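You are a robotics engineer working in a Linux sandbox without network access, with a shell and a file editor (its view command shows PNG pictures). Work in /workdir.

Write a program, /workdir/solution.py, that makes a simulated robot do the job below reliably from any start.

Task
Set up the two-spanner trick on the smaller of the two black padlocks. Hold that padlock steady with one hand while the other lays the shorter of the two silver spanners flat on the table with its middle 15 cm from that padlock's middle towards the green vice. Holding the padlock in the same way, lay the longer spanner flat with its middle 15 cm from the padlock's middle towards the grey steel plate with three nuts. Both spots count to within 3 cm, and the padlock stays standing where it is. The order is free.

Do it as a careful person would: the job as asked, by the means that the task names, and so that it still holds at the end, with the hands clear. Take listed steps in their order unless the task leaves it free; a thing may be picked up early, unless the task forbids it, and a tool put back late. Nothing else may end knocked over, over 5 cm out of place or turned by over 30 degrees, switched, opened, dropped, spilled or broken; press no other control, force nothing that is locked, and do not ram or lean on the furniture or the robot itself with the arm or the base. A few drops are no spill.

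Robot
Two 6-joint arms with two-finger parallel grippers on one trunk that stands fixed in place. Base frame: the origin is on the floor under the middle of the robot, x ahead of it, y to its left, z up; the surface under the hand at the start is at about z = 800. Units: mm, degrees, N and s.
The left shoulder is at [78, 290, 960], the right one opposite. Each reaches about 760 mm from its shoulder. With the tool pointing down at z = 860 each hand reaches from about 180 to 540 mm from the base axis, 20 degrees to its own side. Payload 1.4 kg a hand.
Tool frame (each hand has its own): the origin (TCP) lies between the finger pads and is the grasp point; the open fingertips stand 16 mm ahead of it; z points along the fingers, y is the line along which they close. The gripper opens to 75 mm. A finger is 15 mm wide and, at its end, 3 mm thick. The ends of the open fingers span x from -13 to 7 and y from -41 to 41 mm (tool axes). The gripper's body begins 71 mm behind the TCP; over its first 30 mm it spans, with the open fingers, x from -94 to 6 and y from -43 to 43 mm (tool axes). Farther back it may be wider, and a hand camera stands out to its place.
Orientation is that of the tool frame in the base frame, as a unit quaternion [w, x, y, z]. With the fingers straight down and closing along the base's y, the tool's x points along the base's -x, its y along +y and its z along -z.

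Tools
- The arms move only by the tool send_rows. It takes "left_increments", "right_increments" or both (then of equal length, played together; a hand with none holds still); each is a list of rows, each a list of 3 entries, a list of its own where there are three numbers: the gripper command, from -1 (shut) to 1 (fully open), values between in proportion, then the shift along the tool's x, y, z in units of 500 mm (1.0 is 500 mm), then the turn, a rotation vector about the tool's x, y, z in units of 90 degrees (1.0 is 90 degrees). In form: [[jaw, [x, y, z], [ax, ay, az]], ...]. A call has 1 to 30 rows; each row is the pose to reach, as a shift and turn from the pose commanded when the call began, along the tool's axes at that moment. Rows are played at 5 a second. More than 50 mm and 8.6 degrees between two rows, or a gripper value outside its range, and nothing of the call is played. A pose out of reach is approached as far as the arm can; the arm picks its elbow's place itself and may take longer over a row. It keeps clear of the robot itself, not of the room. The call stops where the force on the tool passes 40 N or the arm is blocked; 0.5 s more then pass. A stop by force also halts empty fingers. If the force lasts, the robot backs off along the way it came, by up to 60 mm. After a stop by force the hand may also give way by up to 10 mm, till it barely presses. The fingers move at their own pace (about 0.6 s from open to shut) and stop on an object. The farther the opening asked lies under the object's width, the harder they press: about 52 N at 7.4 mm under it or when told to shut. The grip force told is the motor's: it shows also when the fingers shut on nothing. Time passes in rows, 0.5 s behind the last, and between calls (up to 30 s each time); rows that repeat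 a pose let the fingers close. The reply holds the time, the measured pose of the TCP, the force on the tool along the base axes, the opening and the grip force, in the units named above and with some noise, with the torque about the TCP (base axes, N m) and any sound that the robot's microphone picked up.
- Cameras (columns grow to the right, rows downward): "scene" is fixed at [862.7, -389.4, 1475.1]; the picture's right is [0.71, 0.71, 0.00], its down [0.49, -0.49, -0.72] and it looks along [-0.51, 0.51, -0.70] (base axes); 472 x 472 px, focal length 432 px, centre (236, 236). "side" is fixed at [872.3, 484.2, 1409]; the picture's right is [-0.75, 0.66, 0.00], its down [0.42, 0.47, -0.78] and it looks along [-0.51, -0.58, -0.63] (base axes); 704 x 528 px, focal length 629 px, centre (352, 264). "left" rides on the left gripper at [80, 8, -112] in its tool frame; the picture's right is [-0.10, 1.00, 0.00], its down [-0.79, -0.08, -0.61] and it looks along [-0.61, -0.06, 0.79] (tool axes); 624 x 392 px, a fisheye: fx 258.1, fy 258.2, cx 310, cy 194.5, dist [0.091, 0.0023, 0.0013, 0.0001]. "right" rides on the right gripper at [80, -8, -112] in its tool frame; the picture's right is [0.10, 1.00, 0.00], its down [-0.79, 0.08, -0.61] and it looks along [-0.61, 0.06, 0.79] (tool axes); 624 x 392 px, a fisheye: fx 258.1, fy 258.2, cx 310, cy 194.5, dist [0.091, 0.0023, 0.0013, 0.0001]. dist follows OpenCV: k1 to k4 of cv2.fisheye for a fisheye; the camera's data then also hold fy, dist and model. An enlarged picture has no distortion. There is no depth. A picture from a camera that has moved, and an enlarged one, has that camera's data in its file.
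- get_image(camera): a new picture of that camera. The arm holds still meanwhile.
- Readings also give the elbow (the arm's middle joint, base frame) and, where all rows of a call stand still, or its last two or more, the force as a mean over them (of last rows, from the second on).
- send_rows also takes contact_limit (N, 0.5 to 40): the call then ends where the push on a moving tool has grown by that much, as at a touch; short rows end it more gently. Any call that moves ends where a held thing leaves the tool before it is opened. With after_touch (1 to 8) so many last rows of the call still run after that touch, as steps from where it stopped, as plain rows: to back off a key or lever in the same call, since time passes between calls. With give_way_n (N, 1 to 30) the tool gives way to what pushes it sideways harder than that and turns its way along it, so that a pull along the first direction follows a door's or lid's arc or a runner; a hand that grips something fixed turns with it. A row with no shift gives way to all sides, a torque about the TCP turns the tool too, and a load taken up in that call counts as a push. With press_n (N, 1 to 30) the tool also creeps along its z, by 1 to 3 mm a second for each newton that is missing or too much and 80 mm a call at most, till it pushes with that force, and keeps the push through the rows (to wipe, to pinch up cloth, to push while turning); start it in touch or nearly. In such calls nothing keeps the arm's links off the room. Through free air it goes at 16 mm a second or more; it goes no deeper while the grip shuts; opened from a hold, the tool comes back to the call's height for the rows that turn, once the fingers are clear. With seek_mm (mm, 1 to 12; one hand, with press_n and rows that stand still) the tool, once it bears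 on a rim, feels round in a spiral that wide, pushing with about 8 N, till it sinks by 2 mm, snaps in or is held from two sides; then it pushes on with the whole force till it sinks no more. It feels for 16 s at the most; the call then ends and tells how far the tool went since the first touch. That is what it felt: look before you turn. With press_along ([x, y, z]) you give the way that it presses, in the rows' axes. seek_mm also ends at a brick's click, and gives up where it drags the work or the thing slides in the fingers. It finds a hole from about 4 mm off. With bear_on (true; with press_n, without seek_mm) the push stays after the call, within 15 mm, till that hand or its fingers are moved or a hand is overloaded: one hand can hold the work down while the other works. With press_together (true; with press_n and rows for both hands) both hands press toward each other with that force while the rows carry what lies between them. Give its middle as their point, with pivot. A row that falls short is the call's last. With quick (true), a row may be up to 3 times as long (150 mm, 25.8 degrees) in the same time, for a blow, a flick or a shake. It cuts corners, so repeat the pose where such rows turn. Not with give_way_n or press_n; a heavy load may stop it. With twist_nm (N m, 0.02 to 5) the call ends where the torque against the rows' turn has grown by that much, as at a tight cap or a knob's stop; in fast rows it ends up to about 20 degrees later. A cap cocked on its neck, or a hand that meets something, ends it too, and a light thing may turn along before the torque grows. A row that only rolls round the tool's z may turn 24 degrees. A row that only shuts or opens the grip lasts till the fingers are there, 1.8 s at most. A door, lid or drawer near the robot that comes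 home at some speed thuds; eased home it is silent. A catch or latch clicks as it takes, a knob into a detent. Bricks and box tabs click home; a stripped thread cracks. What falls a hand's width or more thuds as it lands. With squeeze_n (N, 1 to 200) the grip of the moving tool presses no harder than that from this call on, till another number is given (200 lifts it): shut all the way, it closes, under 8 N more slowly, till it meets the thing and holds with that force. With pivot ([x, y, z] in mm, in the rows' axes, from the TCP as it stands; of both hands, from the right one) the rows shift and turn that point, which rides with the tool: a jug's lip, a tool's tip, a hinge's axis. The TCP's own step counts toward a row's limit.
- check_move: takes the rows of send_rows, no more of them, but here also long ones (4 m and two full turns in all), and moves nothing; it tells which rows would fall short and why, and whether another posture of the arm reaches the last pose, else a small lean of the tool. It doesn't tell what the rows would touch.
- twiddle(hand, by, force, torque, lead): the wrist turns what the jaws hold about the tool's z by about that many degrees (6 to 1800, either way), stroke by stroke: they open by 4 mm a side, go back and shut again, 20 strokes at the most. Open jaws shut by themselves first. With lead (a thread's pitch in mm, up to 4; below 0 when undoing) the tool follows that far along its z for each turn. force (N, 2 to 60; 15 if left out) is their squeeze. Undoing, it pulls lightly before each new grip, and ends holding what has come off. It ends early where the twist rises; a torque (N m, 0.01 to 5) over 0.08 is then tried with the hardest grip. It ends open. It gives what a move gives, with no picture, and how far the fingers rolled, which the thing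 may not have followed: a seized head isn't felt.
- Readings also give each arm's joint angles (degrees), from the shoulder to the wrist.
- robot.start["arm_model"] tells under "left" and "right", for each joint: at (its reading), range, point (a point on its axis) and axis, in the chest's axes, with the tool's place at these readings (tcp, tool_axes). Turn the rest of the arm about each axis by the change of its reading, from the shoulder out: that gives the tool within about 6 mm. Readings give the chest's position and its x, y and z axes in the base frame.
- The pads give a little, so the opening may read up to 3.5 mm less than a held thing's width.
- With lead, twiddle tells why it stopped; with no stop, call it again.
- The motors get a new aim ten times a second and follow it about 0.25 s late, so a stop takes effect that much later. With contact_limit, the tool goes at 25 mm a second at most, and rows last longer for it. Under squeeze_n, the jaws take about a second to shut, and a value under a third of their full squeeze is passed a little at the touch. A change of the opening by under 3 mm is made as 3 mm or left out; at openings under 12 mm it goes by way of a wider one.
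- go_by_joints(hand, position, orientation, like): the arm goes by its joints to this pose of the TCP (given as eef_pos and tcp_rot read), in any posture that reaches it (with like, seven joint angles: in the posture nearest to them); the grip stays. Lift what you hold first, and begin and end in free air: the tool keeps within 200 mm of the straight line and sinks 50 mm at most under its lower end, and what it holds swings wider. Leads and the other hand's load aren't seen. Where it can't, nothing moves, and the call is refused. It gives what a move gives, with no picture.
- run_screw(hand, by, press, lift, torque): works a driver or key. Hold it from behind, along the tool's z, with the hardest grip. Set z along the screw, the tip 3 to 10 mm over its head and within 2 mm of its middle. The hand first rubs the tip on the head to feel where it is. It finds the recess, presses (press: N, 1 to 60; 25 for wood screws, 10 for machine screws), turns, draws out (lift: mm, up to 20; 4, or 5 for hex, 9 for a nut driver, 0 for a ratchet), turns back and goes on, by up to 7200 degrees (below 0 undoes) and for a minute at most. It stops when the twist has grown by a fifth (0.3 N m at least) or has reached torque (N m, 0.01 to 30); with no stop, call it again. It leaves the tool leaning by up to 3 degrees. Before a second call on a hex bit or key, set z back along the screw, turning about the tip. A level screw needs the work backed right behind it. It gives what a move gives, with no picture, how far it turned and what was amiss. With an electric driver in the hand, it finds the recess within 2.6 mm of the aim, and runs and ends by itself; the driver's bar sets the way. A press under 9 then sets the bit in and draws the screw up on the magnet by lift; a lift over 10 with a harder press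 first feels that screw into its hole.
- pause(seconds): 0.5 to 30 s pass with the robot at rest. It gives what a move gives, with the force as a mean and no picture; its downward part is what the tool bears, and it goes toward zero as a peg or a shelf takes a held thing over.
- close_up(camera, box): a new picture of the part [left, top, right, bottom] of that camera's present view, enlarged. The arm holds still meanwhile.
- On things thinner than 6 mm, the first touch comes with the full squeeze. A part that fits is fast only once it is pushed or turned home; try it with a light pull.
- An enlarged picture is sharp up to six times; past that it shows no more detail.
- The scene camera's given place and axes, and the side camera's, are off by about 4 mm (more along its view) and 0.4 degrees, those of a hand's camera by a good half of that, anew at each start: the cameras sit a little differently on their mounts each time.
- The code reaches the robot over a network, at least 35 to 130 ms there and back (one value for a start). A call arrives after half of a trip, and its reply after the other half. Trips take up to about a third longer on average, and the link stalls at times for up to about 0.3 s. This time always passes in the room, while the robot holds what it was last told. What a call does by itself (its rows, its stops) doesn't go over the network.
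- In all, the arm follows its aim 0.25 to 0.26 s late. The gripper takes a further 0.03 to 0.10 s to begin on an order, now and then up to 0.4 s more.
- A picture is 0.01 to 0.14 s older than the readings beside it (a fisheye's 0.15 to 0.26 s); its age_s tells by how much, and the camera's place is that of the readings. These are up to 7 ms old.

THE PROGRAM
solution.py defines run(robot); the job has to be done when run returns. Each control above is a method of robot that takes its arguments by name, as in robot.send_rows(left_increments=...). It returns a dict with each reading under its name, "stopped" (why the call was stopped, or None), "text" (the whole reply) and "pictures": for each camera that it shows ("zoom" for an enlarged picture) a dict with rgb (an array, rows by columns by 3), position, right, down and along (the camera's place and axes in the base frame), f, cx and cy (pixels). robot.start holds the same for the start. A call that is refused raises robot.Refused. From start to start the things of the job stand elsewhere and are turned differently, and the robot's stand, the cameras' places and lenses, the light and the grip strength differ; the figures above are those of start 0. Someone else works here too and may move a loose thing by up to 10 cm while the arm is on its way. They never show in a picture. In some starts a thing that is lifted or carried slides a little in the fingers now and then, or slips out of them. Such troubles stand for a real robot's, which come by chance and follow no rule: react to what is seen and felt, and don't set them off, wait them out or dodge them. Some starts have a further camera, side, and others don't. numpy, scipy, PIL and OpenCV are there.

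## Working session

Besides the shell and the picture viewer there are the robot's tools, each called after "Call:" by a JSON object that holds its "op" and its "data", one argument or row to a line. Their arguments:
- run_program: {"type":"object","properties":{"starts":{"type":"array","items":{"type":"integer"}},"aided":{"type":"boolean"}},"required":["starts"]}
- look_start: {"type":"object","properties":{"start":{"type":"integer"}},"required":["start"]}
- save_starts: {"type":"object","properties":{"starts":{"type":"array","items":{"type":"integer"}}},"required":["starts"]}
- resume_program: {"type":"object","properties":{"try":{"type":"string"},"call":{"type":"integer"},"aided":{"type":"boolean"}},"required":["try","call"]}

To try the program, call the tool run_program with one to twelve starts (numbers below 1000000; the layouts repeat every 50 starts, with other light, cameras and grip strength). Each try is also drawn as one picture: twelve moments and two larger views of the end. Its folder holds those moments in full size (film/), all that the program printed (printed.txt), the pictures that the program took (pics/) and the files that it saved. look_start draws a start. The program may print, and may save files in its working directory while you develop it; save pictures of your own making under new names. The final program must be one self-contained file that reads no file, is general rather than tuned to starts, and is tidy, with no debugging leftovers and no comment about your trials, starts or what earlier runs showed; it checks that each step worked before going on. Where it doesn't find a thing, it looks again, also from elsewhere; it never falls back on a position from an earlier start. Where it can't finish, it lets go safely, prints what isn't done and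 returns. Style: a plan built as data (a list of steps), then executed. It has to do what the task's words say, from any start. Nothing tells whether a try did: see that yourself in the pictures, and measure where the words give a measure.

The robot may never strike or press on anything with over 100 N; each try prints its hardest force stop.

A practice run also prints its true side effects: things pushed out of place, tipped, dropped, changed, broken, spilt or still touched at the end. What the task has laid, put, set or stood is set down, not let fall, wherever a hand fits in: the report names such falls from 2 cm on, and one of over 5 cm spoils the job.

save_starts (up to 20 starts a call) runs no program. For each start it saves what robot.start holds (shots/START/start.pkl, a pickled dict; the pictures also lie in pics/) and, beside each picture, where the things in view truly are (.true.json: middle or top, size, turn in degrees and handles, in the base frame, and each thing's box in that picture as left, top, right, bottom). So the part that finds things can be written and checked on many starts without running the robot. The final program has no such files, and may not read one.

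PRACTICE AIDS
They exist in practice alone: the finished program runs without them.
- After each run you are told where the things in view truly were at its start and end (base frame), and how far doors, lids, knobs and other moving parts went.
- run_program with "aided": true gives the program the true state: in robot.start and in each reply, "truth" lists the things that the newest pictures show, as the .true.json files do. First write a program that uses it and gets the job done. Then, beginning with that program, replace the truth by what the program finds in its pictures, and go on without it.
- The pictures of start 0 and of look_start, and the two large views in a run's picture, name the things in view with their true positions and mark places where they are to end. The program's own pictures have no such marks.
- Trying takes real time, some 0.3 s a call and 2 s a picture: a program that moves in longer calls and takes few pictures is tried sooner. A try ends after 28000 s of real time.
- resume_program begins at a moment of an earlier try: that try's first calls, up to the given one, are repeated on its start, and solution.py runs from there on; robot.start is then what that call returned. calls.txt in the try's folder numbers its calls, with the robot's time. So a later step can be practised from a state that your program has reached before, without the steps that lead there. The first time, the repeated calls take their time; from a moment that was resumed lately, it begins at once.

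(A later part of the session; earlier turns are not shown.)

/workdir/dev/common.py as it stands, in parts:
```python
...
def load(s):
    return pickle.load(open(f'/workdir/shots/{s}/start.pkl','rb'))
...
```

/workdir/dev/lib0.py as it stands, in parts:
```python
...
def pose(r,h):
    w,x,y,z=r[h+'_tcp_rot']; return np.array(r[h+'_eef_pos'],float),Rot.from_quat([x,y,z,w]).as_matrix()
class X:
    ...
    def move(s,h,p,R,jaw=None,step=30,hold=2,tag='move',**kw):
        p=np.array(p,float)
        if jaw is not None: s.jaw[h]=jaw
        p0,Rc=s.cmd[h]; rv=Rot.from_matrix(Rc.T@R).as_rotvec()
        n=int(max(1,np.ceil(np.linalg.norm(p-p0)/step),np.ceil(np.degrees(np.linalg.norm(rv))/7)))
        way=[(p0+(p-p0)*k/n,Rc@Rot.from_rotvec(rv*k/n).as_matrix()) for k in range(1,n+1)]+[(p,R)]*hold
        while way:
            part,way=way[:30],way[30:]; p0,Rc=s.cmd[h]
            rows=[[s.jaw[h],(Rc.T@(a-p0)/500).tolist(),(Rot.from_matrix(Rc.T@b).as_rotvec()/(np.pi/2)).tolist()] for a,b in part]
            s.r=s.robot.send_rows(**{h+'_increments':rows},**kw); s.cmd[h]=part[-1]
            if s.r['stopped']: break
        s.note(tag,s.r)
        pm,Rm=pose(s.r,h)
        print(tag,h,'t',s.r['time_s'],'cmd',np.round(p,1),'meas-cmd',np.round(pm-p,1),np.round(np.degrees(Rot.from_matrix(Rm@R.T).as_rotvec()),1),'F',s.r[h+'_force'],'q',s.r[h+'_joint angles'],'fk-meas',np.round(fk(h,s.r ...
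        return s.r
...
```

View /workdir/dev/o.jpg

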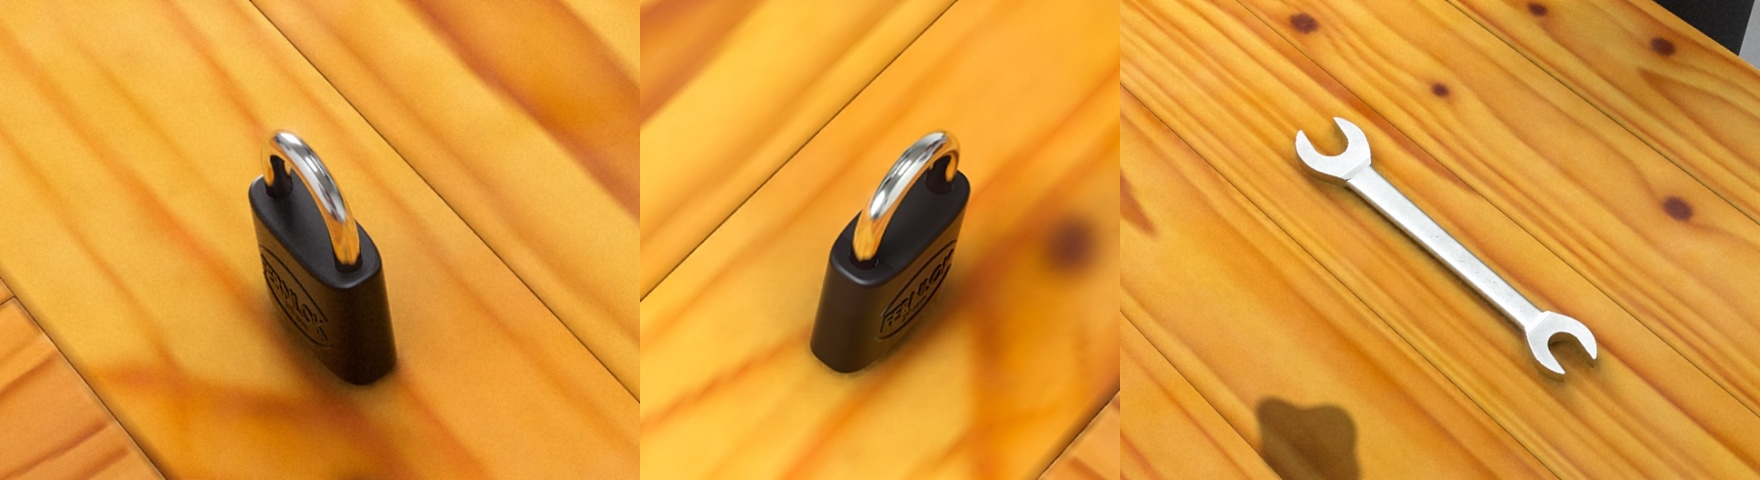

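View /workdir/dev/o2.jpg

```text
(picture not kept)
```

```bash
cd /workdir/dev
python3 - <<'E'
from common import *
ims=[]
for s in range(0,30):
    d=load(s)
    im=d['pictures']['left' if s%2 else 'right']['rgb'][:,:,::-1].copy()
    im=cv2.resize(im,(390,245),interpolation=cv2.INTER_AREA); cv2.putText(im,str(s),(5,20),0,.7,(0,0,255),2); ims.append(im)
cv2.imwrite('o.jpg',np.vstack([np.hstack(ims[i:i+5]) for i in range(0,30,5)]))
E
```

```text
(no output)
```

View /workdir/dev/o.jpg

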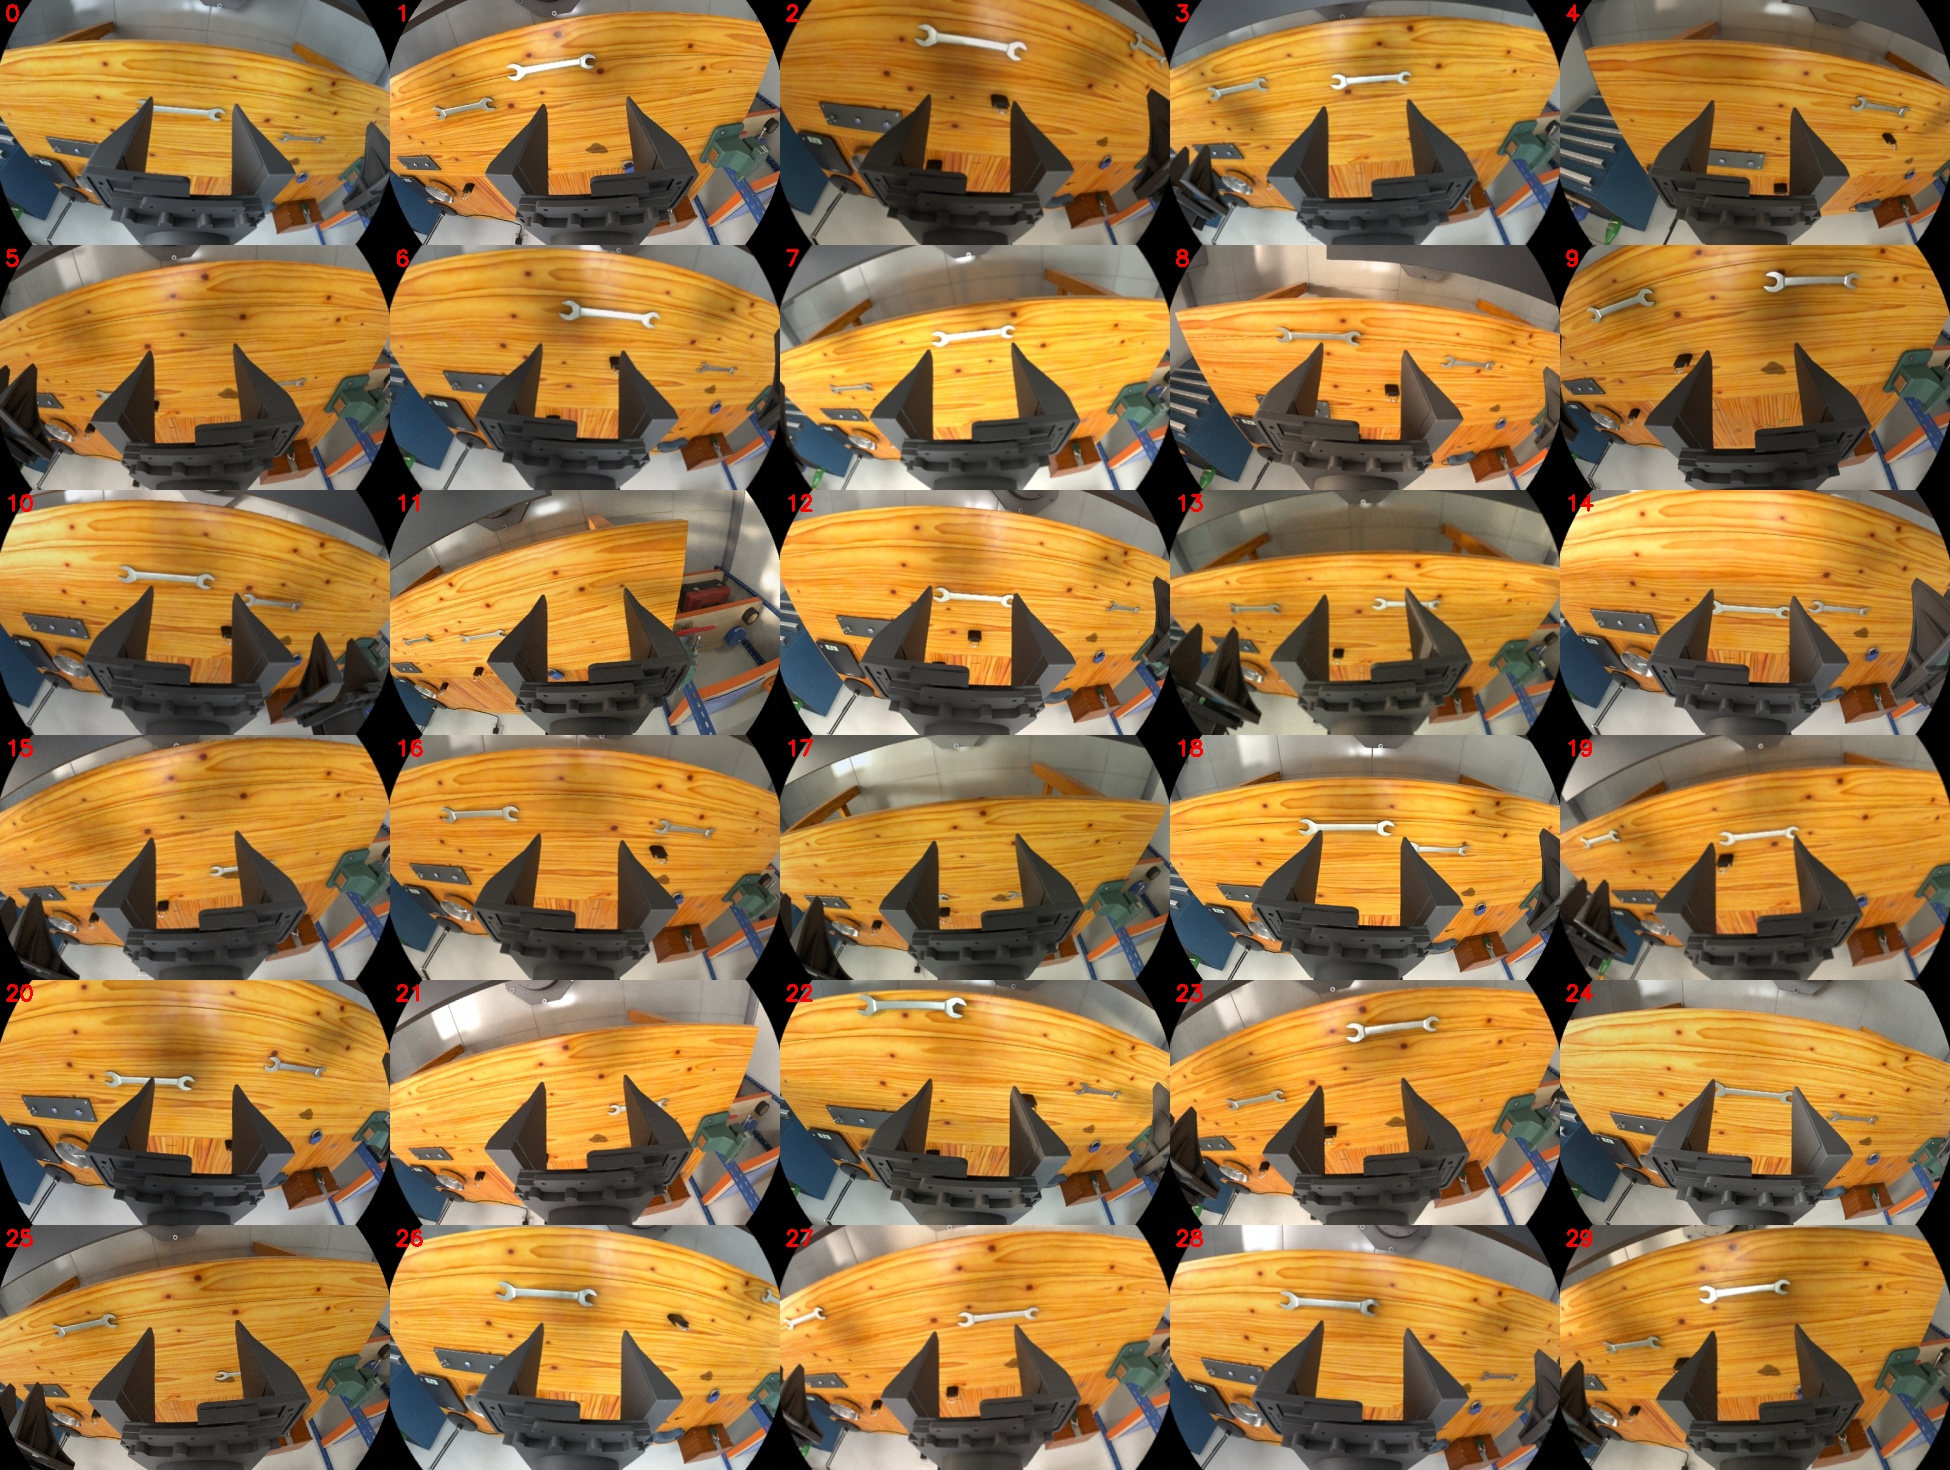

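```bash
cd /workdir/dev; cat > p_view.py <<'E'
import cv2
import numpy as np
from scipy import ndimage, optimize
from scipy.spatial.transform import Rotation

TABLE_Z = 800.0
MAP_X, MAP_Y, MAP_MM = (100.0, 1150.0), (-1000.0, 900.0), 1.5

def turn(vector):
    """Rotation matrix of a rotation vector in degrees."""
    return Rotation.from_rotvec(np.radians(vector)).as_matrix()

def turn_of(matrix):
    """Rotation vector, in degrees, of a rotation matrix."""
    return np.degrees(Rotation.from_matrix(matrix).as_rotvec())

def on_table(xy, height=0.0):
    xy = np.asarray(xy, float)
    return np.concatenate([xy, np.full(xy.shape[:-1] + (1,), TABLE_Z + height)], -1)

class View:
    """A picture with its camera's place (`at`) and axes (columns right, down, along)."""

    def __init__(self, picture):
        self.rgb = np.ascontiguousarray(picture["rgb"][..., :3], np.uint8)
        self.at = np.array(picture["position"], float)
        u, _, vt = np.linalg.svd(np.array([picture[k] for k in ("right", "down", "along")], float).T)
        self.axes = u @ vt
        self.focal = np.array([picture["f"], picture.get("fy", picture["f"])], float)
        self.centre = np.array([picture["cx"], picture["cy"]], float) - 0.5
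        self.dist = picture["dist"] if picture.get("model") == "fisheye" else None

    def project(self, points):
        """Pixels of points; far outside the picture for those that the lens doesn't cover."""
        q = (np.asarray(points, float) - self.at) @ self.axes
        if self.dist is None:
            scale, seen = 1 / np.maximum(q[..., 2], 1e-3), q[..., 2] > 1
        else:
            radius = np.hypot(q[..., 0], q[..., 1]) + 1e-9
            angle = np.arctan2(radius, q[..., 2])
            scale = angle * np.polyval([*self.dist[::-1], 1], angle ** 2) / radius
            seen = angle < 1.08
        return np.where(seen[..., None], q[..., :2] * scale[..., None] * self.focal + self.centre, -1e4)

    def sample(self, image, points):
        uv = self.project(points).astype(np.float32)
        return cv2.remap(image, uv[..., 0], uv[..., 1], cv2.INTER_LINEAR)

def wood_mask(rgb):
    r, g, b = np.moveaxis(cv2.GaussianBlur(rgb, (0, 0), 0.8).astype(np.float32), -1, 0)
    return (r > 50) & (r - b > 0.25 * r) & (r > 0.9 * g) & (g > b)

def blur(image, sigma):
    if sigma <= 5:
        return cv2.GaussianBlur(image, (0, 0), sigma)
    k = sigma / 3
    small = cv2.resize(image, None, fx=1 / k, fy=1 / k, interpolation=cv2.INTER_AREA)
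    return cv2.resize(cv2.GaussianBlur(small, (0, 0), 3), image.shape[::-1], interpolation=cv2.INTER_LINEAR)

GRAIN_SCALES = (5.0, 2.5, 1.3)

def grain(view, points):
    """The wood's pattern at a grid of table points, from coarse to fine, and where it is seen."""
    rgb = view.rgb.astype(np.float32)
    light = np.log(rgb[..., 1] + 0.5 * (rgb[..., 0] + rgb[..., 2]) + 20)
    wood = cv2.erode(wood_mask(view.rgb).astype(np.float32), np.ones((3, 3), np.uint8), iterations=2, borderValue=0)
    seen = (view.sample(wood, points) > 0.99).astype(np.float32)
    light = view.sample(light, points)

    def mean(image, sigma):
        return blur(image * seen, sigma / MAP_MM) / (blur(seen, sigma / MAP_MM) + 1e-4)

    layers = []
    for scale in GRAIN_SCALES:
        band = mean(light, scale) - mean(light, 3 * scale)
        layers.append(np.clip(band / np.sqrt(mean(band ** 2, 50) + 2e-5), -4, 4) * seen)
    return layers, seen

class TableMap:
    """The table top seen from above, in which a camera can find its own place."""

    def __init__(self, view):
        xs, ys = np.arange(*MAP_X, MAP_MM), np.arange(*MAP_Y, MAP_MM)
        self.points = on_table(np.stack(np.meshgrid(xs, ys, indexing="ij"), -1))
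        self.layers, self.seen = grain(view, self.points)

    def read(self, image, at, rays):
        """Values of a map image where rays (base axes, a table of them) from `at` meet the table."""
        reach = (TABLE_Z - at[..., 2]) / np.minimum(rays[..., 2], -1e-3)
        row = (at[..., 0] + reach * rays[..., 0] - MAP_X[0]) / MAP_MM
        col = (at[..., 1] + reach * rays[..., 1] - MAP_Y[0]) / MAP_MM
        return cv2.remap(image, col.astype(np.float32), row.astype(np.float32), cv2.INTER_LINEAR)

    def locate(self, view, pivot, span):
        """Correct the view's place by the wood's pattern. Returns how well it then matches (0 to 1)."""
        reach = min(3.5 * (view.at[2] - TABLE_Z), 650)
        away = np.linalg.norm(self.points[..., :2] - view.at[:2], axis=-1)
        rows, cols = np.nonzero(away < reach)
        part = np.s_[rows.min():rows.max(), cols.min():cols.max()]
        layers, seen = grain(view, self.points[part])
        use = (seen > 0) & (away[part] < reach) & (blur(self.seen, 15)[part] > 0.3)
        if use.sum() < 2000:
            return 0.0
        rays = self.points[part][use] - view.at
        length = np.linalg.norm(rays, axis=1)
        chance = length ** -1.5
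        pick = np.random.default_rng(0).choice(len(rays), 8000, p=chance / chance.sum())
        rays, values = (rays / length[:, None])[pick], [layer[use][pick] for layer in layers]

        def placed(x):
            turns = turn(x[:, :3])
            return pivot + turns @ (view.at - pivot) + x[:, 3:], turns

        def look(image, x, count):
            at, turns = placed(x)
            return self.read(image, at[:, None].astype(np.float32), (rays[:count] @ turns.transpose(0, 2, 1)).astype(np.float32))

        def match(level, x, count):
            got, own = look(self.layers[level], x, count), values[level][:count]
            return got @ own / np.sqrt((got ** 2).sum(1) * (own @ own) + 1e-6)

        def refine(x, level, count, rounds):
            steps = np.diag([0.05] * 3 + [0.3] * 3)
            prior = np.diag([1 / 6.0] * 3 + [1 / 10.0] * 3) * np.sqrt(count / 100)
            for _ in range(rounds):
                got = look(self.layers[level], x + np.vstack([np.zeros(6), steps]), count)
                error = values[level][:count] - got[0]
                weight = (look(self.seen, x[None], count)[0] > 0.99) / np.sqrt(1 + (error / 1.5) ** 2)
                slope = (got[1:] - got[0]).T / np.diag(steps) * weight[:, None]
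                step = 1.5 * np.linalg.solve(slope.T @ slope + prior @ prior, slope.T @ (error * weight) - prior @ prior @ x)
                x = x + step
                if np.all(np.abs(step) < 0.1 * np.diag(steps)):
                    break
            return x

        line = np.arange(-span, span + 0.1, 1.0)
        grid = np.stack(np.meshgrid(line, line, line, indexing="ij"), -1)
        trials = np.hstack([grid.reshape(-1, 3), np.zeros((line.size ** 3, 3))])
        score = np.concatenate([match(0, t, 1200) for t in np.array_split(trials, line.size)]).reshape(grid.shape[:3])
        peaks = np.flatnonzero(score == ndimage.maximum_filter(score, 3))
        peaks = peaks[np.argsort(-score.ravel()[peaks])][:10]
        found = np.array([refine(refine(trials[k], 0, 2000, 12), 1, 2500, 12) for k in peaks])
        best = found[np.argmax(match(1, found, 8000))]
        best = refine(refine(best, 1, 8000, 15), 2, 8000, 20)[None]
        known = look(self.seen, best, 8000)[0] > 0.99
        quality = match(1, best, 8000)[0] / np.sqrt(max(known.mean(), 0.3))
        self.dbg=(best[0],match(1,found,8000),known.mean(),match(2,best,8000)[0])
        at, turns = placed(best)
        view.at, view.axes = at[0], turns[0] @ view.axes
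        return float(quality)
E
cat > t_reg.py <<'E'
from common import load,truth
from p_view import *
from lib0 import pose
import time,sys
np.set_printoptions(precision=1,suppress=True,linewidth=170)
for s in range(int(sys.argv[1]),int(sys.argv[2])):
    d=load(s); maps={c:TableMap(View(d['pictures'][c])) for c in ('scene','side')}
    for h in ('left','right'):
        out=''
        for c,m in maps.items():
            v=View(d['pictures'][h]); p,R=pose(d,h); t=time.time()
            q=m.locate(v,p,8); t=time.time()-t
            out+=f' | q {q:.2f} {m.dbg[0]} k{m.dbg[2]:.1f} n{(m.dbg[1]>m.dbg[1].max()-.03).sum()}'
        print(s,h[0],out,'%.1f'%t)
E
python3 t_reg.py 0 16
```

```text
0 l  | q 0.79 [ 3.1  2.3 -0.6  4.3  9.4  8.4] k0.9 n1 | q 0.84 [ 3.   1.5 -1.   5.9  5.2  2.4] k0.9 n1 0.6
0 r  | q 0.56 [ 0.2  1.5  0.2  4.8  3.  20.2] k0.9 n1 | q 0.67 [-0.6 -0.  -0.5  1.4  3.2 14.9] k0.9 n1 0.6
1 l  | q 0.78 [ 2.1  2.2 -1.4  0.4  3.9  7. ] k0.9 n1 | q 0.80 [ 2.3  1.5 -0.9 -1.3  9.   3.8] k1.0 n1 0.5
1 r  | q 0.74 [ -2.9   5.5   1.1   7.9 -11.3  15.5] k0.9 n1 | q 0.72 [-2.5  3.9  1.7  5.  -2.1  8.6] k0.9 n1 0.6
2 l  | q 0.75 [ -0.6  -0.1   6.2  10.2 -11.1   0.5] k0.9 n1 | q 0.69 [-0.5 -0.1  5.8  3.8 -1.4  3. ] k1.0 n1 0.6
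2 r  | q 0.81 [ 0.1  0.1  3.7 13.5 -2.3  3.3] k0.9 n1 | q 0.69 [0.8 1.3 3.5 9.5 3.9 7.6] k1.0 n1 0.5
3 l  | q 0.77 [ 2.1  0.9  1.3 11.1 -3.7  3.4] k0.9 n1 | q 0.51 [ 2.3  3.3  1.2 20.6 -3.5 12.6] k1.0 n1 0.5
3 r  | q 0.86 [ 0.7  0.4  3.4  5.  -1.   1.8] k0.9 n1 | q 0.84 [ 1.   0.5  3.3  6.4 -0.5  2.1] k0.9 n1 0.5
4 l  | q 0.68 [ 0.4  2.  -2.8  9.6  6.5  7.7] k0.9 n1 | q 0.71 [ 0.2  2.6 -3.1  7.6 -0.   7.7] k0.9 n1 0.5
4 r  | q 0.60 [  1.1   1.9  -0.    7.3 -10.7  14.2] k0.9 n1 | q 0.63 [  0.5   1.1  -0.5  -1.3 -16.4  11.5] k0.8 n1 0.5
5 l  | q 0.71 [-0.8  2.9 -0.6  9.5  2.8  6.1] k0.9 n1 | q 0.77 [-0.7  1.9 -0.4  4.8 -2.1  4.1] k0.9 n1 0.5
5 r  | q 0.45 [ 1.1  6.  -3.  20.8 -2.3 21.2] k0.9 n1 | q 0.57 [ 0.6  2.1 -3.   8.2 -6.9 11.6] k0.9 n1 0.5
6 l  | q 0.52 [ 3.1  7.8 -0.4 22.4 11.2 12.1] k0.9 n1 | q 0.58 [ 2.8  6.8  0.3 14.1  3.2  8.6] k0.9 n1 0.4
6 r  | q 0.66 [ 1.1  1.2 -1.4  7.4 -2.5 13.4] k0.9 n1 | q 0.62 [ 1.2  1.2 -0.6  4.6 -5.3 15.8] k0.9 n1 0.4
7 l  | q 0.24 [ 0.8 12.  -1.7 17.8 -0.8 62.7] k0.8 n1 | q 0.32 [ 0.7  9.1 -1.7 22.7 -0.1 54.5] k0.9 n1 0.4
7 r  | q 0.31 [ 3.4 11.4  3.4 32.  -8.2 58.6] k0.8 n2 | q 0.40 [ 1.2  5.4  3.2 18.8  1.8 54.7] k0.9 n1 0.4
8 l  | q 0.37 [-3.5  7.   0.8  8.2 -6.8 40.6] k0.9 n1 | q 0.53 [ -4.6   1.4   0.2   1.7 -18.4  20. ] k0.9 n1 0.4
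8 r  | q 0.40 [-0.2 12.6 -2.6 22.1 -2.2 37.5] k0.8 n1 | q 0.45 [-1.1  7.5 -3.  13.6  0.  24.3] k0.9 n1 0.4
9 l  | q 0.86 [-0.9 -3.5 -1.9 11.3  0.1 -7.2] k0.9 n2 | q 0.88 [-0.8 -2.9 -1.4  6.4 -2.9 -3.2] k0.9 n1 0.4
9 r  | q 0.56 [-0.4  1.9 -2.3  9.5  5.7 10.7] k0.9 n1 | q 0.55 [-0.7  3.3 -2.   9.1 -1.  16.2] k0.9 n1 0.4
10 l  | q 0.78 [ 4.6  3.5 -3.   3.8  8.1  5.1] k0.9 n1 | q 0.78 [ 4.6  3.4 -3.2  5.1 13.   4.7] k0.9 n1 0.4
10 r  | q 0.63 [ 0.3  1.9  0.6  7.2 -3.  10.8] k0.9 n1 | q 0.77 [0.2 0.6 0.3 4.6 1.1 6.8] k0.9 n1 0.4
11 l  | q 0.36 [ 2.1 10.4 -5.5 13.2  7.5 36.3] k0.8 n1 | q 0.64 [ 2.9  2.5 -5.2 -2.1  9.7 22. ] k0.8 n1 0.4
11 r  | q 0.34 [-0.4  1.9  1.5  1.9 -2.6 29.1] k0.9 n1 | q 0.30 [ 0.1  4.3  1.5 20.9  2.5 40.9] k0.9 n1 0.6
12 l  | q 0.57 [ 1.2  3.9  0.8 14.5 -6.9 12.4] k0.9 n1 | q 0.53 [ 1.6  3.9  0.9  9.9 -2.2 11.4] k0.9 n1 0.6
12 r  | q 0.76 [ -0.3   4.   -0.4   9.8 -10.8   7.8] k1.0 n1 | q 0.69 [-0.1  4.6 -0.4  7.5 -1.5  7.6] k1.0 n1 0.6
13 l  | q 0.25 [-2.7  7.7  3.4 24.3 -2.5 57.3] k0.8 n1 | q 0.20 [-3.   7.7  3.3 21.  -5.7 62.9] k0.9 n1 0.4
13 r  | q 0.44 [ 1.4  7.5 -1.  24.1 -4.4 34.2] k0.9 n1 | q 0.41 [ 1.2  7.1 -1.1 19.5 -2.6 38.8] k0.9 n1 0.5
14 l  | q 0.61 [ 0.   1.7 -1.2 -2.4 -8.9  9.8] k0.9 n1 | q 0.76 [ 0.   0.3 -1.5 -0.9 -1.8  6.9] k0.9 n1 0.6
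14 r  | q 0.79 [-1.2  0.8 -2.  -7.3 -4.1  7.2] k1.0 n1 | q 0.79 [-1.   0.6 -2.3 -3.6  0.7  7.3] k0.9 n1 0.6
15 l  | q 0.53 [  1.1   1.4  -2.9   8.6 -14.6  14. ] k0.9 n1 | q 0.61 [ 2.1  0.  -2.5  4.1 -2.7 11.3] k1.0 n1 0.5
15 r  | q 0.52 [ -0.9   4.6   3.7   7.4 -14.8  14.5] k0.9 n1 | q 0.67 [-0.5  3.7  3.8  5.  -0.2  9.4] k1.0 n1 0.4
```

```bash
cd /workdir/dev; cat > t_ov.py <<'E'
from common import load,truth
from p_view import *
from lib0 import pose
import sys
rows=[]
for s,h in ((7,'left'),(13,'left'),(0,'right')):
    d=load(s); sv=View(d['pictures']['scene']); m=TableMap(sv)
    v=View(d['pictures'][h]); p,R=pose(d,h); P=m.points[60:480,330:1000]
    b=v.sample(v.rgb,P)
    q=m.locate(v,p,8)
    L,seen=grain(v,P)
    ov=np.dstack([L[1]*50+128,m.layers[1][60:480,330:1000]*50+128,m.layers[1][60:480,330:1000]*50+128]).clip(0,255).astype(np.uint8)
    rows.append(np.hstack([sv.sample(sv.rgb,P),b,ov]))
cv2.imwrite('o.jpg',np.vstack(rows)[:,:,::-1])
E
python3 t_ov.py
```

```text
(no output)
```

View /workdir/dev/o.jpg

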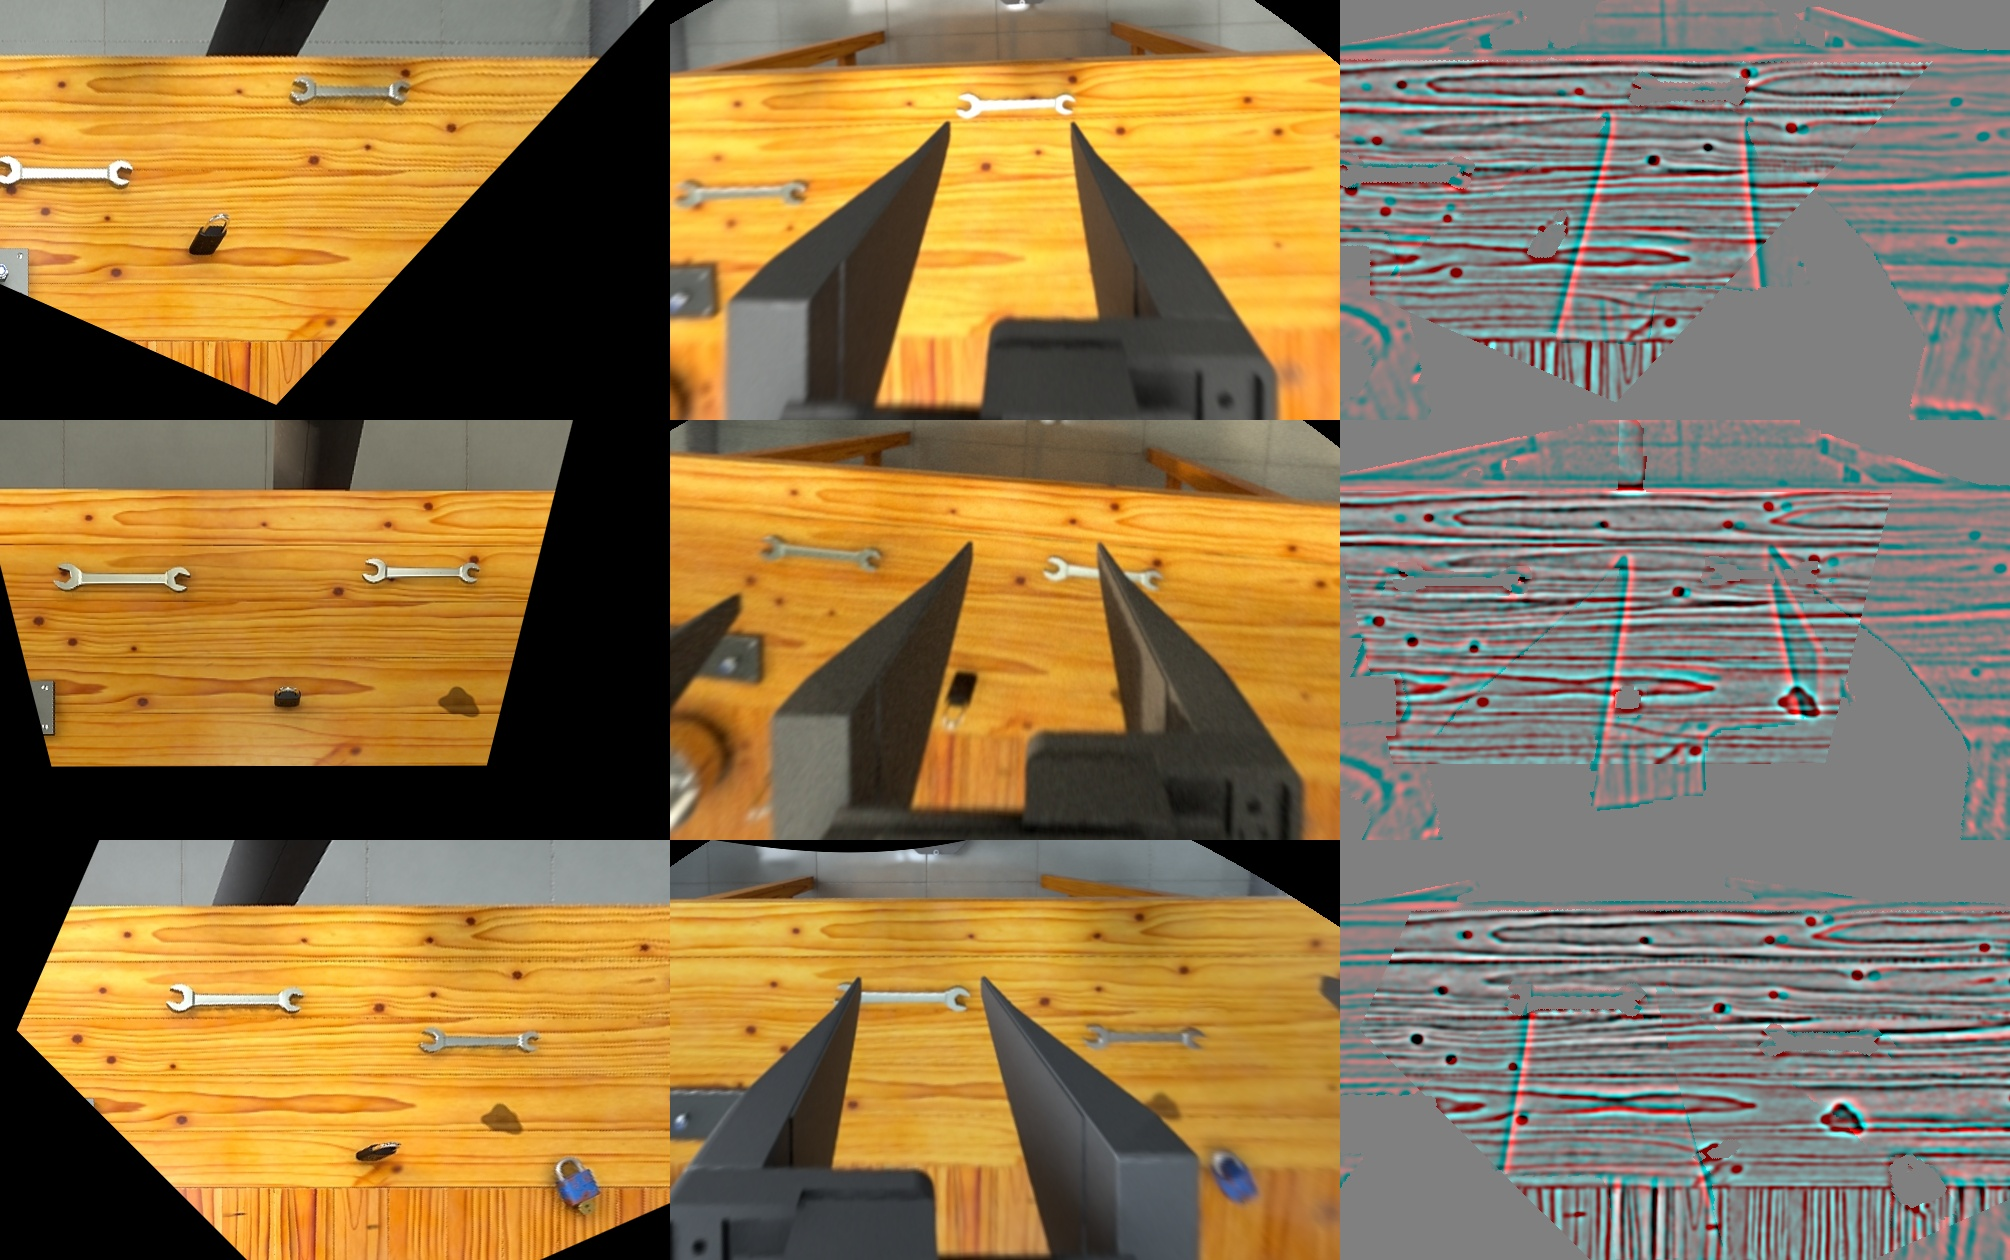

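```bash
cd /workdir/dev; python3 - <<'E'
s=open('p_view.py').read()
s=s.replace('''    return (r > 50) & (r - b > 0.25 * r) & (r > 0.9 * g) & (g > b)
''','''    orange = (r > 40) & (r - b > 0.35 * r) & (r > 0.9 * g) & (g > b)
    if not orange.any():
        return orange
    bright = orange & (r > 0.55 * np.percentile(r[orange], 70))
    return orange & (cv2.morphologyEx(bright.astype(np.uint8), cv2.MORPH_CLOSE, np.ones((9, 9), np.uint8)) > 0)
''')
s=s.replace('''x + np.vstack([np.zeros(6), steps]), count)''','''x + np.vstack([np.zeros(6), steps, -steps]), count)''')
s=s.replace('''(got[1:] - got[0]).T / np.diag(steps)''','''(got[1:7] - got[7:]).T / (2 * np.diag(steps))''')
open('p_view.py','w').write(s)
E
python3 t_reg.py 0 50 > reg.txt; head -32 reg.txt; awk '{print $5}' reg.txt | sort | head -5
```

```text
0 l  | q 0.93 [ 2.9  0.6 -0.8  2.1 11.6 -1.3] k0.9 n1 | q 0.94 [ 3.   0.6 -1.   5.1  5.8 -3.1] k0.9 n1 0.6
0 r  | q 0.95 [-0.5 -2.5 -0.2 -2.9  5.6  0.7] k0.9 n1 | q 0.92 [-0.5 -2.6 -0.5 -1.5  2.3 -1.9] k0.9 n1 0.6
1 l  | q 0.97 [ 2.1  0.6 -1.4 -3.5  3.4  1.1] k0.9 n1 | q 0.96 [ 2.2  0.7 -0.9 -3.   9.6  0.1] k1.0 n1 0.6
1 r  | q 0.96 [-2.9  1.9  1.  -4.8 -7.5  2. ] k0.9 n1 | q 0.98 [-2.7  2.   1.5 -1.2 -1.1 -0. ] k0.9 n1 0.7
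2 l  | q 0.94 [ -0.8  -2.    6.1   6.2 -11.1  -7.1] k0.9 n1 | q 0.95 [-0.7 -2.   5.7 -0.1 -1.  -5.4] k1.0 n1 0.4
2 r  | q 0.95 [ 0.2 -1.5  3.8  8.7 -4.  -0.8] k0.9 n1 | q 0.93 [ 0.2 -1.3  3.4  1.5  4.7  1.2] k1.0 n1 0.4
3 l  | q 0.96 [ 1.7 -1.2  1.1  5.7 -4.3 -6. ] k0.9 n1 | q 0.93 [ 1.8 -1.2  1.1  6.8 -2.3 -4.4] k1.0 n1 0.4
3 r  | q 0.96 [ 0.7 -0.1  3.4  3.5 -1.2  0.5] k0.9 n1 | q 0.95 [ 0.9 -0.1  3.3  4.6 -0.6  0.4] k0.9 n1 0.4
4 l  | q 0.95 [ 0.3 -0.1 -2.9  4.1  7.9 -0. ] k0.9 n1 | q 0.94 [ 0.2 -0.1 -3.2 -0.1  0.3 -0. ] k0.9 n1 0.4
4 r  | q 0.94 [-0.8 -2.3 -0.9 -3.7  1.9  1.4] k0.9 n1 | q 0.91 [ -0.9  -2.2  -1.1 -10.5  -6.6   2.7] k0.9 n1 0.4
5 l  | q 0.95 [-0.8  0.6 -0.7  3.9  4.6 -3.6] k1.0 n1 | q 0.96 [-0.8  0.6 -0.5  2.2 -0.7 -1.8] k1.0 n1 0.4
5 r  | q 0.93 [ 0.  -0.8 -3.5  1.9  1.9 -0.6] k0.9 n1 | q 0.92 [ 0.1 -0.7 -3.3  1.2 -4.9  0.6] k0.9 n1 0.4
6 l  | q 0.96 [ 2.5  3.5 -0.6 12.9 12.8 -7.1] k0.9 n1 | q 0.95 [ 2.6  3.5  0.2  7.1  7.  -6.5] k0.9 n1 0.4
6 r  | q 0.94 [ 0.6 -1.7 -1.5 -1.1 -0.3  4.1] k0.9 n1 | q 0.93 [ 0.7 -1.8 -0.8 -3.1 -4.5  4. ] k0.9 n1 0.4
7 l  | q 0.83 [ -0.5  -1.6  -2.5 -19.    7.3   2.5] k0.9 n1 | q 0.86 [-0.6 -1.4 -2.3 -1.3  1.8 -0.9] k0.9 n1 0.4
7 r  | q 0.89 [  0.1  -3.8   2.6 -22.9   1.2   7.5] k0.8 n1 | q 0.91 [ 0.2 -3.6  2.8 -3.6 -2.2  3.6] k0.9 n1 0.4
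8 l  | q 0.92 [ -4.6  -2.6  -0.1 -17.1  -7.9   2.1] k0.8 n1 | q 0.94 [ -4.8  -2.7  -0.1  -5.9 -13.7  -1. ] k0.9 n1 0.4
8 r  | q 0.90 [ -1.3   2.5  -3.3 -11.1   6.    1.3] k0.9 n1 | q 0.90 [-1.5  2.5 -3.4  0.3  3.   0.3] k0.9 n1 0.4
9 l  | q 0.95 [-1.  -4.3 -1.9  9.6  0.9 -9.8] k0.9 n2 | q 0.93 [-1.  -4.2 -1.5  2.8 -3.6 -7.1] k0.9 n1 0.4
9 r  | q 0.94 [-0.8 -2.  -2.6 -0.5  7.9 -3.4] k0.9 n1 | q 0.94 [-0.8 -1.9 -2.1 -5.3  0.1  0.1] k0.9 n2 0.4
10 l  | q 0.94 [ 4.3  2.4 -3.1  0.7 10.4  1.3] k0.9 n1 | q 0.92 [ 4.5  2.4 -3.2  2.1 14.1  2.5] k0.9 n1 0.4
10 r  | q 0.95 [-0.2 -1.3  0.3 -1.4  0.4 -0.2] k0.9 n1 | q 0.93 [-0.1 -1.2  0.2 -0.7  3.7  0.7] k0.9 n2 0.4
11 l  | q 0.84 [  1.6  -0.5  -5.7 -19.6   4.6   4.3] k0.9 n1 | q 0.91 [ 1.6 -0.4 -5.8 -4.8  5.3  1.4] k0.9 n1 0.4
11 r  | q 0.86 [ -1.5  -3.9   0.9 -14.6   4.1  -1.4] k0.9 n1 | q 0.91 [-1.3 -3.9  0.8 -0.9  8.  -5. ] k0.9 n1 0.4
12 l  | q 0.95 [ 1.   0.8  0.7  8.6 -5.5 -2.9] k0.9 n1 | q 0.96 [ 1.1  0.8  0.7  4.2  1.9 -4.2] k1.0 n1 0.4
12 r  | q 0.95 [ -0.5   2.7  -0.5   5.7 -10.3   2.2] k0.9 n1 | q 0.96 [-0.4  2.7 -0.5  1.  -0.8  0.2] k0.9 n1 0.4
13 l  | q 0.83 [ -3.1  -2.6   3.2  -3.3 -14.    0.8] k0.9 n1 | q 0.81 [ -2.9  -2.6   3.3  -5.3 -14.6   2.9] k1.0 n1 0.4
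13 r  | q 0.92 [ 0.9  1.1 -1.2  4.1 -4.8  3.3] k0.9 n2 | q 0.92 [ 1.   1.1 -1.2  2.4 -6.   4.9] k0.9 n1 0.4
14 l  | q 0.96 [-0.2 -1.1 -1.3 -9.2 -6.7 -1.2] k0.9 n1 | q 0.96 [-0.3 -1.2 -1.7 -3.8  0.4 -0.6] k0.9 n1 0.4
14 r  | q 0.96 [ -1.4  -0.6  -2.1 -11.1  -3.6   2.5] k0.9 n1 | q 0.97 [-1.4 -0.5 -2.4 -6.7  2.5  3.7] k0.9 n1 0.4
15 l  | q 0.92 [  1.4  -3.1  -2.7  -2.6 -15.8  -2.5] k0.9 n1 | q 0.94 [ 1.5 -3.1 -2.8 -2.9  2.  -1.8] k1.0 n1 0.4
15 r  | q 0.92 [ -0.9   1.2   3.8  -3.  -17.7   0.3] k0.9 n1 | q 0.94 [-0.8  1.2  3.7 -3.7 -0.3  1.3] k1.0 n1 0.4
0.83
0.83
0.84
0.86
0.89
```

```bash
cd /workdir/dev; cat > t_geo.py <<'E'
import pickle
from p_view import *
from lib0 import pose
np.set_printoptions(precision=1,suppress=True,linewidth=170)
L=pickle.load(open('/workdir/runs/005_start0/log.pkl','rb'))
maps={c:TableMap(View(L[0][1]['pictures'][c])) for c in ('scene','side')}
out=[]
for i,(t,r,c) in enumerate(L):
    if not t.startswith('pic'): continue
    for j,cam in ((1,'side'),(2,'scene')):
        v=View(r['pictures']['right']); p,R=pose(r,'right'); at0,ax0=v.at.copy(),v.axes.copy()
        q=maps[cam].locate(v,p,8); D=v.axes@ax0.T; Rt=D@R; pt=v.at+D@(p-at0)
        print(i,cam,round(q,2),maps[cam].dbg[0],'toolframe rot',R.T@turn_of(D),'cam in tool',R.T@(at0-p))
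        z=View(L[i+j][1]['pictures']['zoom']); dirv=Rt.T@(pt-z.at); dirv/=np.linalg.norm(dirv); print('   view dir in tool',np.round(dirv*10))
        a=np.arange(-260,40,.5); b=np.arange(-150,120,.5); A,B=np.meshgrid(a,b)
        if abs(dirv[1])>abs(dirv[0]): P=np.stack([B,0*A+(-8 if True else 0)*0,A],-1); lab='xz'
        else: P=np.stack([0*A,B,A],-1); lab='yz'
        im=z.sample(z.rgb,pt+P@Rt.T); im=(255*(im/255.)**.6).astype(np.uint8)
        for k in range(-260,40,20): cv2.line(im,(int((k+260)*2),0),(int((k+260)*2),540),(255,0,0) if k%100==0 else (0,160,255),1)
        for k in range(-140,120,20): cv2.line(im,(0,int((k+150)*2)),(600,int((k+150)*2)),(255,0,0) if k%100==0 else (0,160,255),1)
        cv2.putText(im,f'{i} {cam} {lab}',(5,20),0,.7,(0,0,0),2)
        out.append(im)
cv2.imwrite('o.jpg',np.vstack([np.hstack([out[3],out[5],out[6]]),np.hstack([out[2],out[4],out[7]])])[:,:,::-1])
E
python3 t_geo.py
```

```text
Traceback (most recent call last):
  File "/workdir/dev/t_geo.py", line 11, in <module>
    v=View(r['pictures']['right']); p,R=pose(r,'right'); at0,ax0=v.at.copy(),v.axes.copy()
                                        ~~~~^^^^^^^^^^^
  File "/workdir/dev/lib0.py", line 27, in pose
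    w,x,y,z=r[h+'_tcp_rot']; return np.array(r[h+'_eef_pos'],float),Rot.from_quat([x,y,z,w]).as_matrix()
            ~^^^^^^^^^^^^^^
KeyError: 'right_tcp_rot'
```

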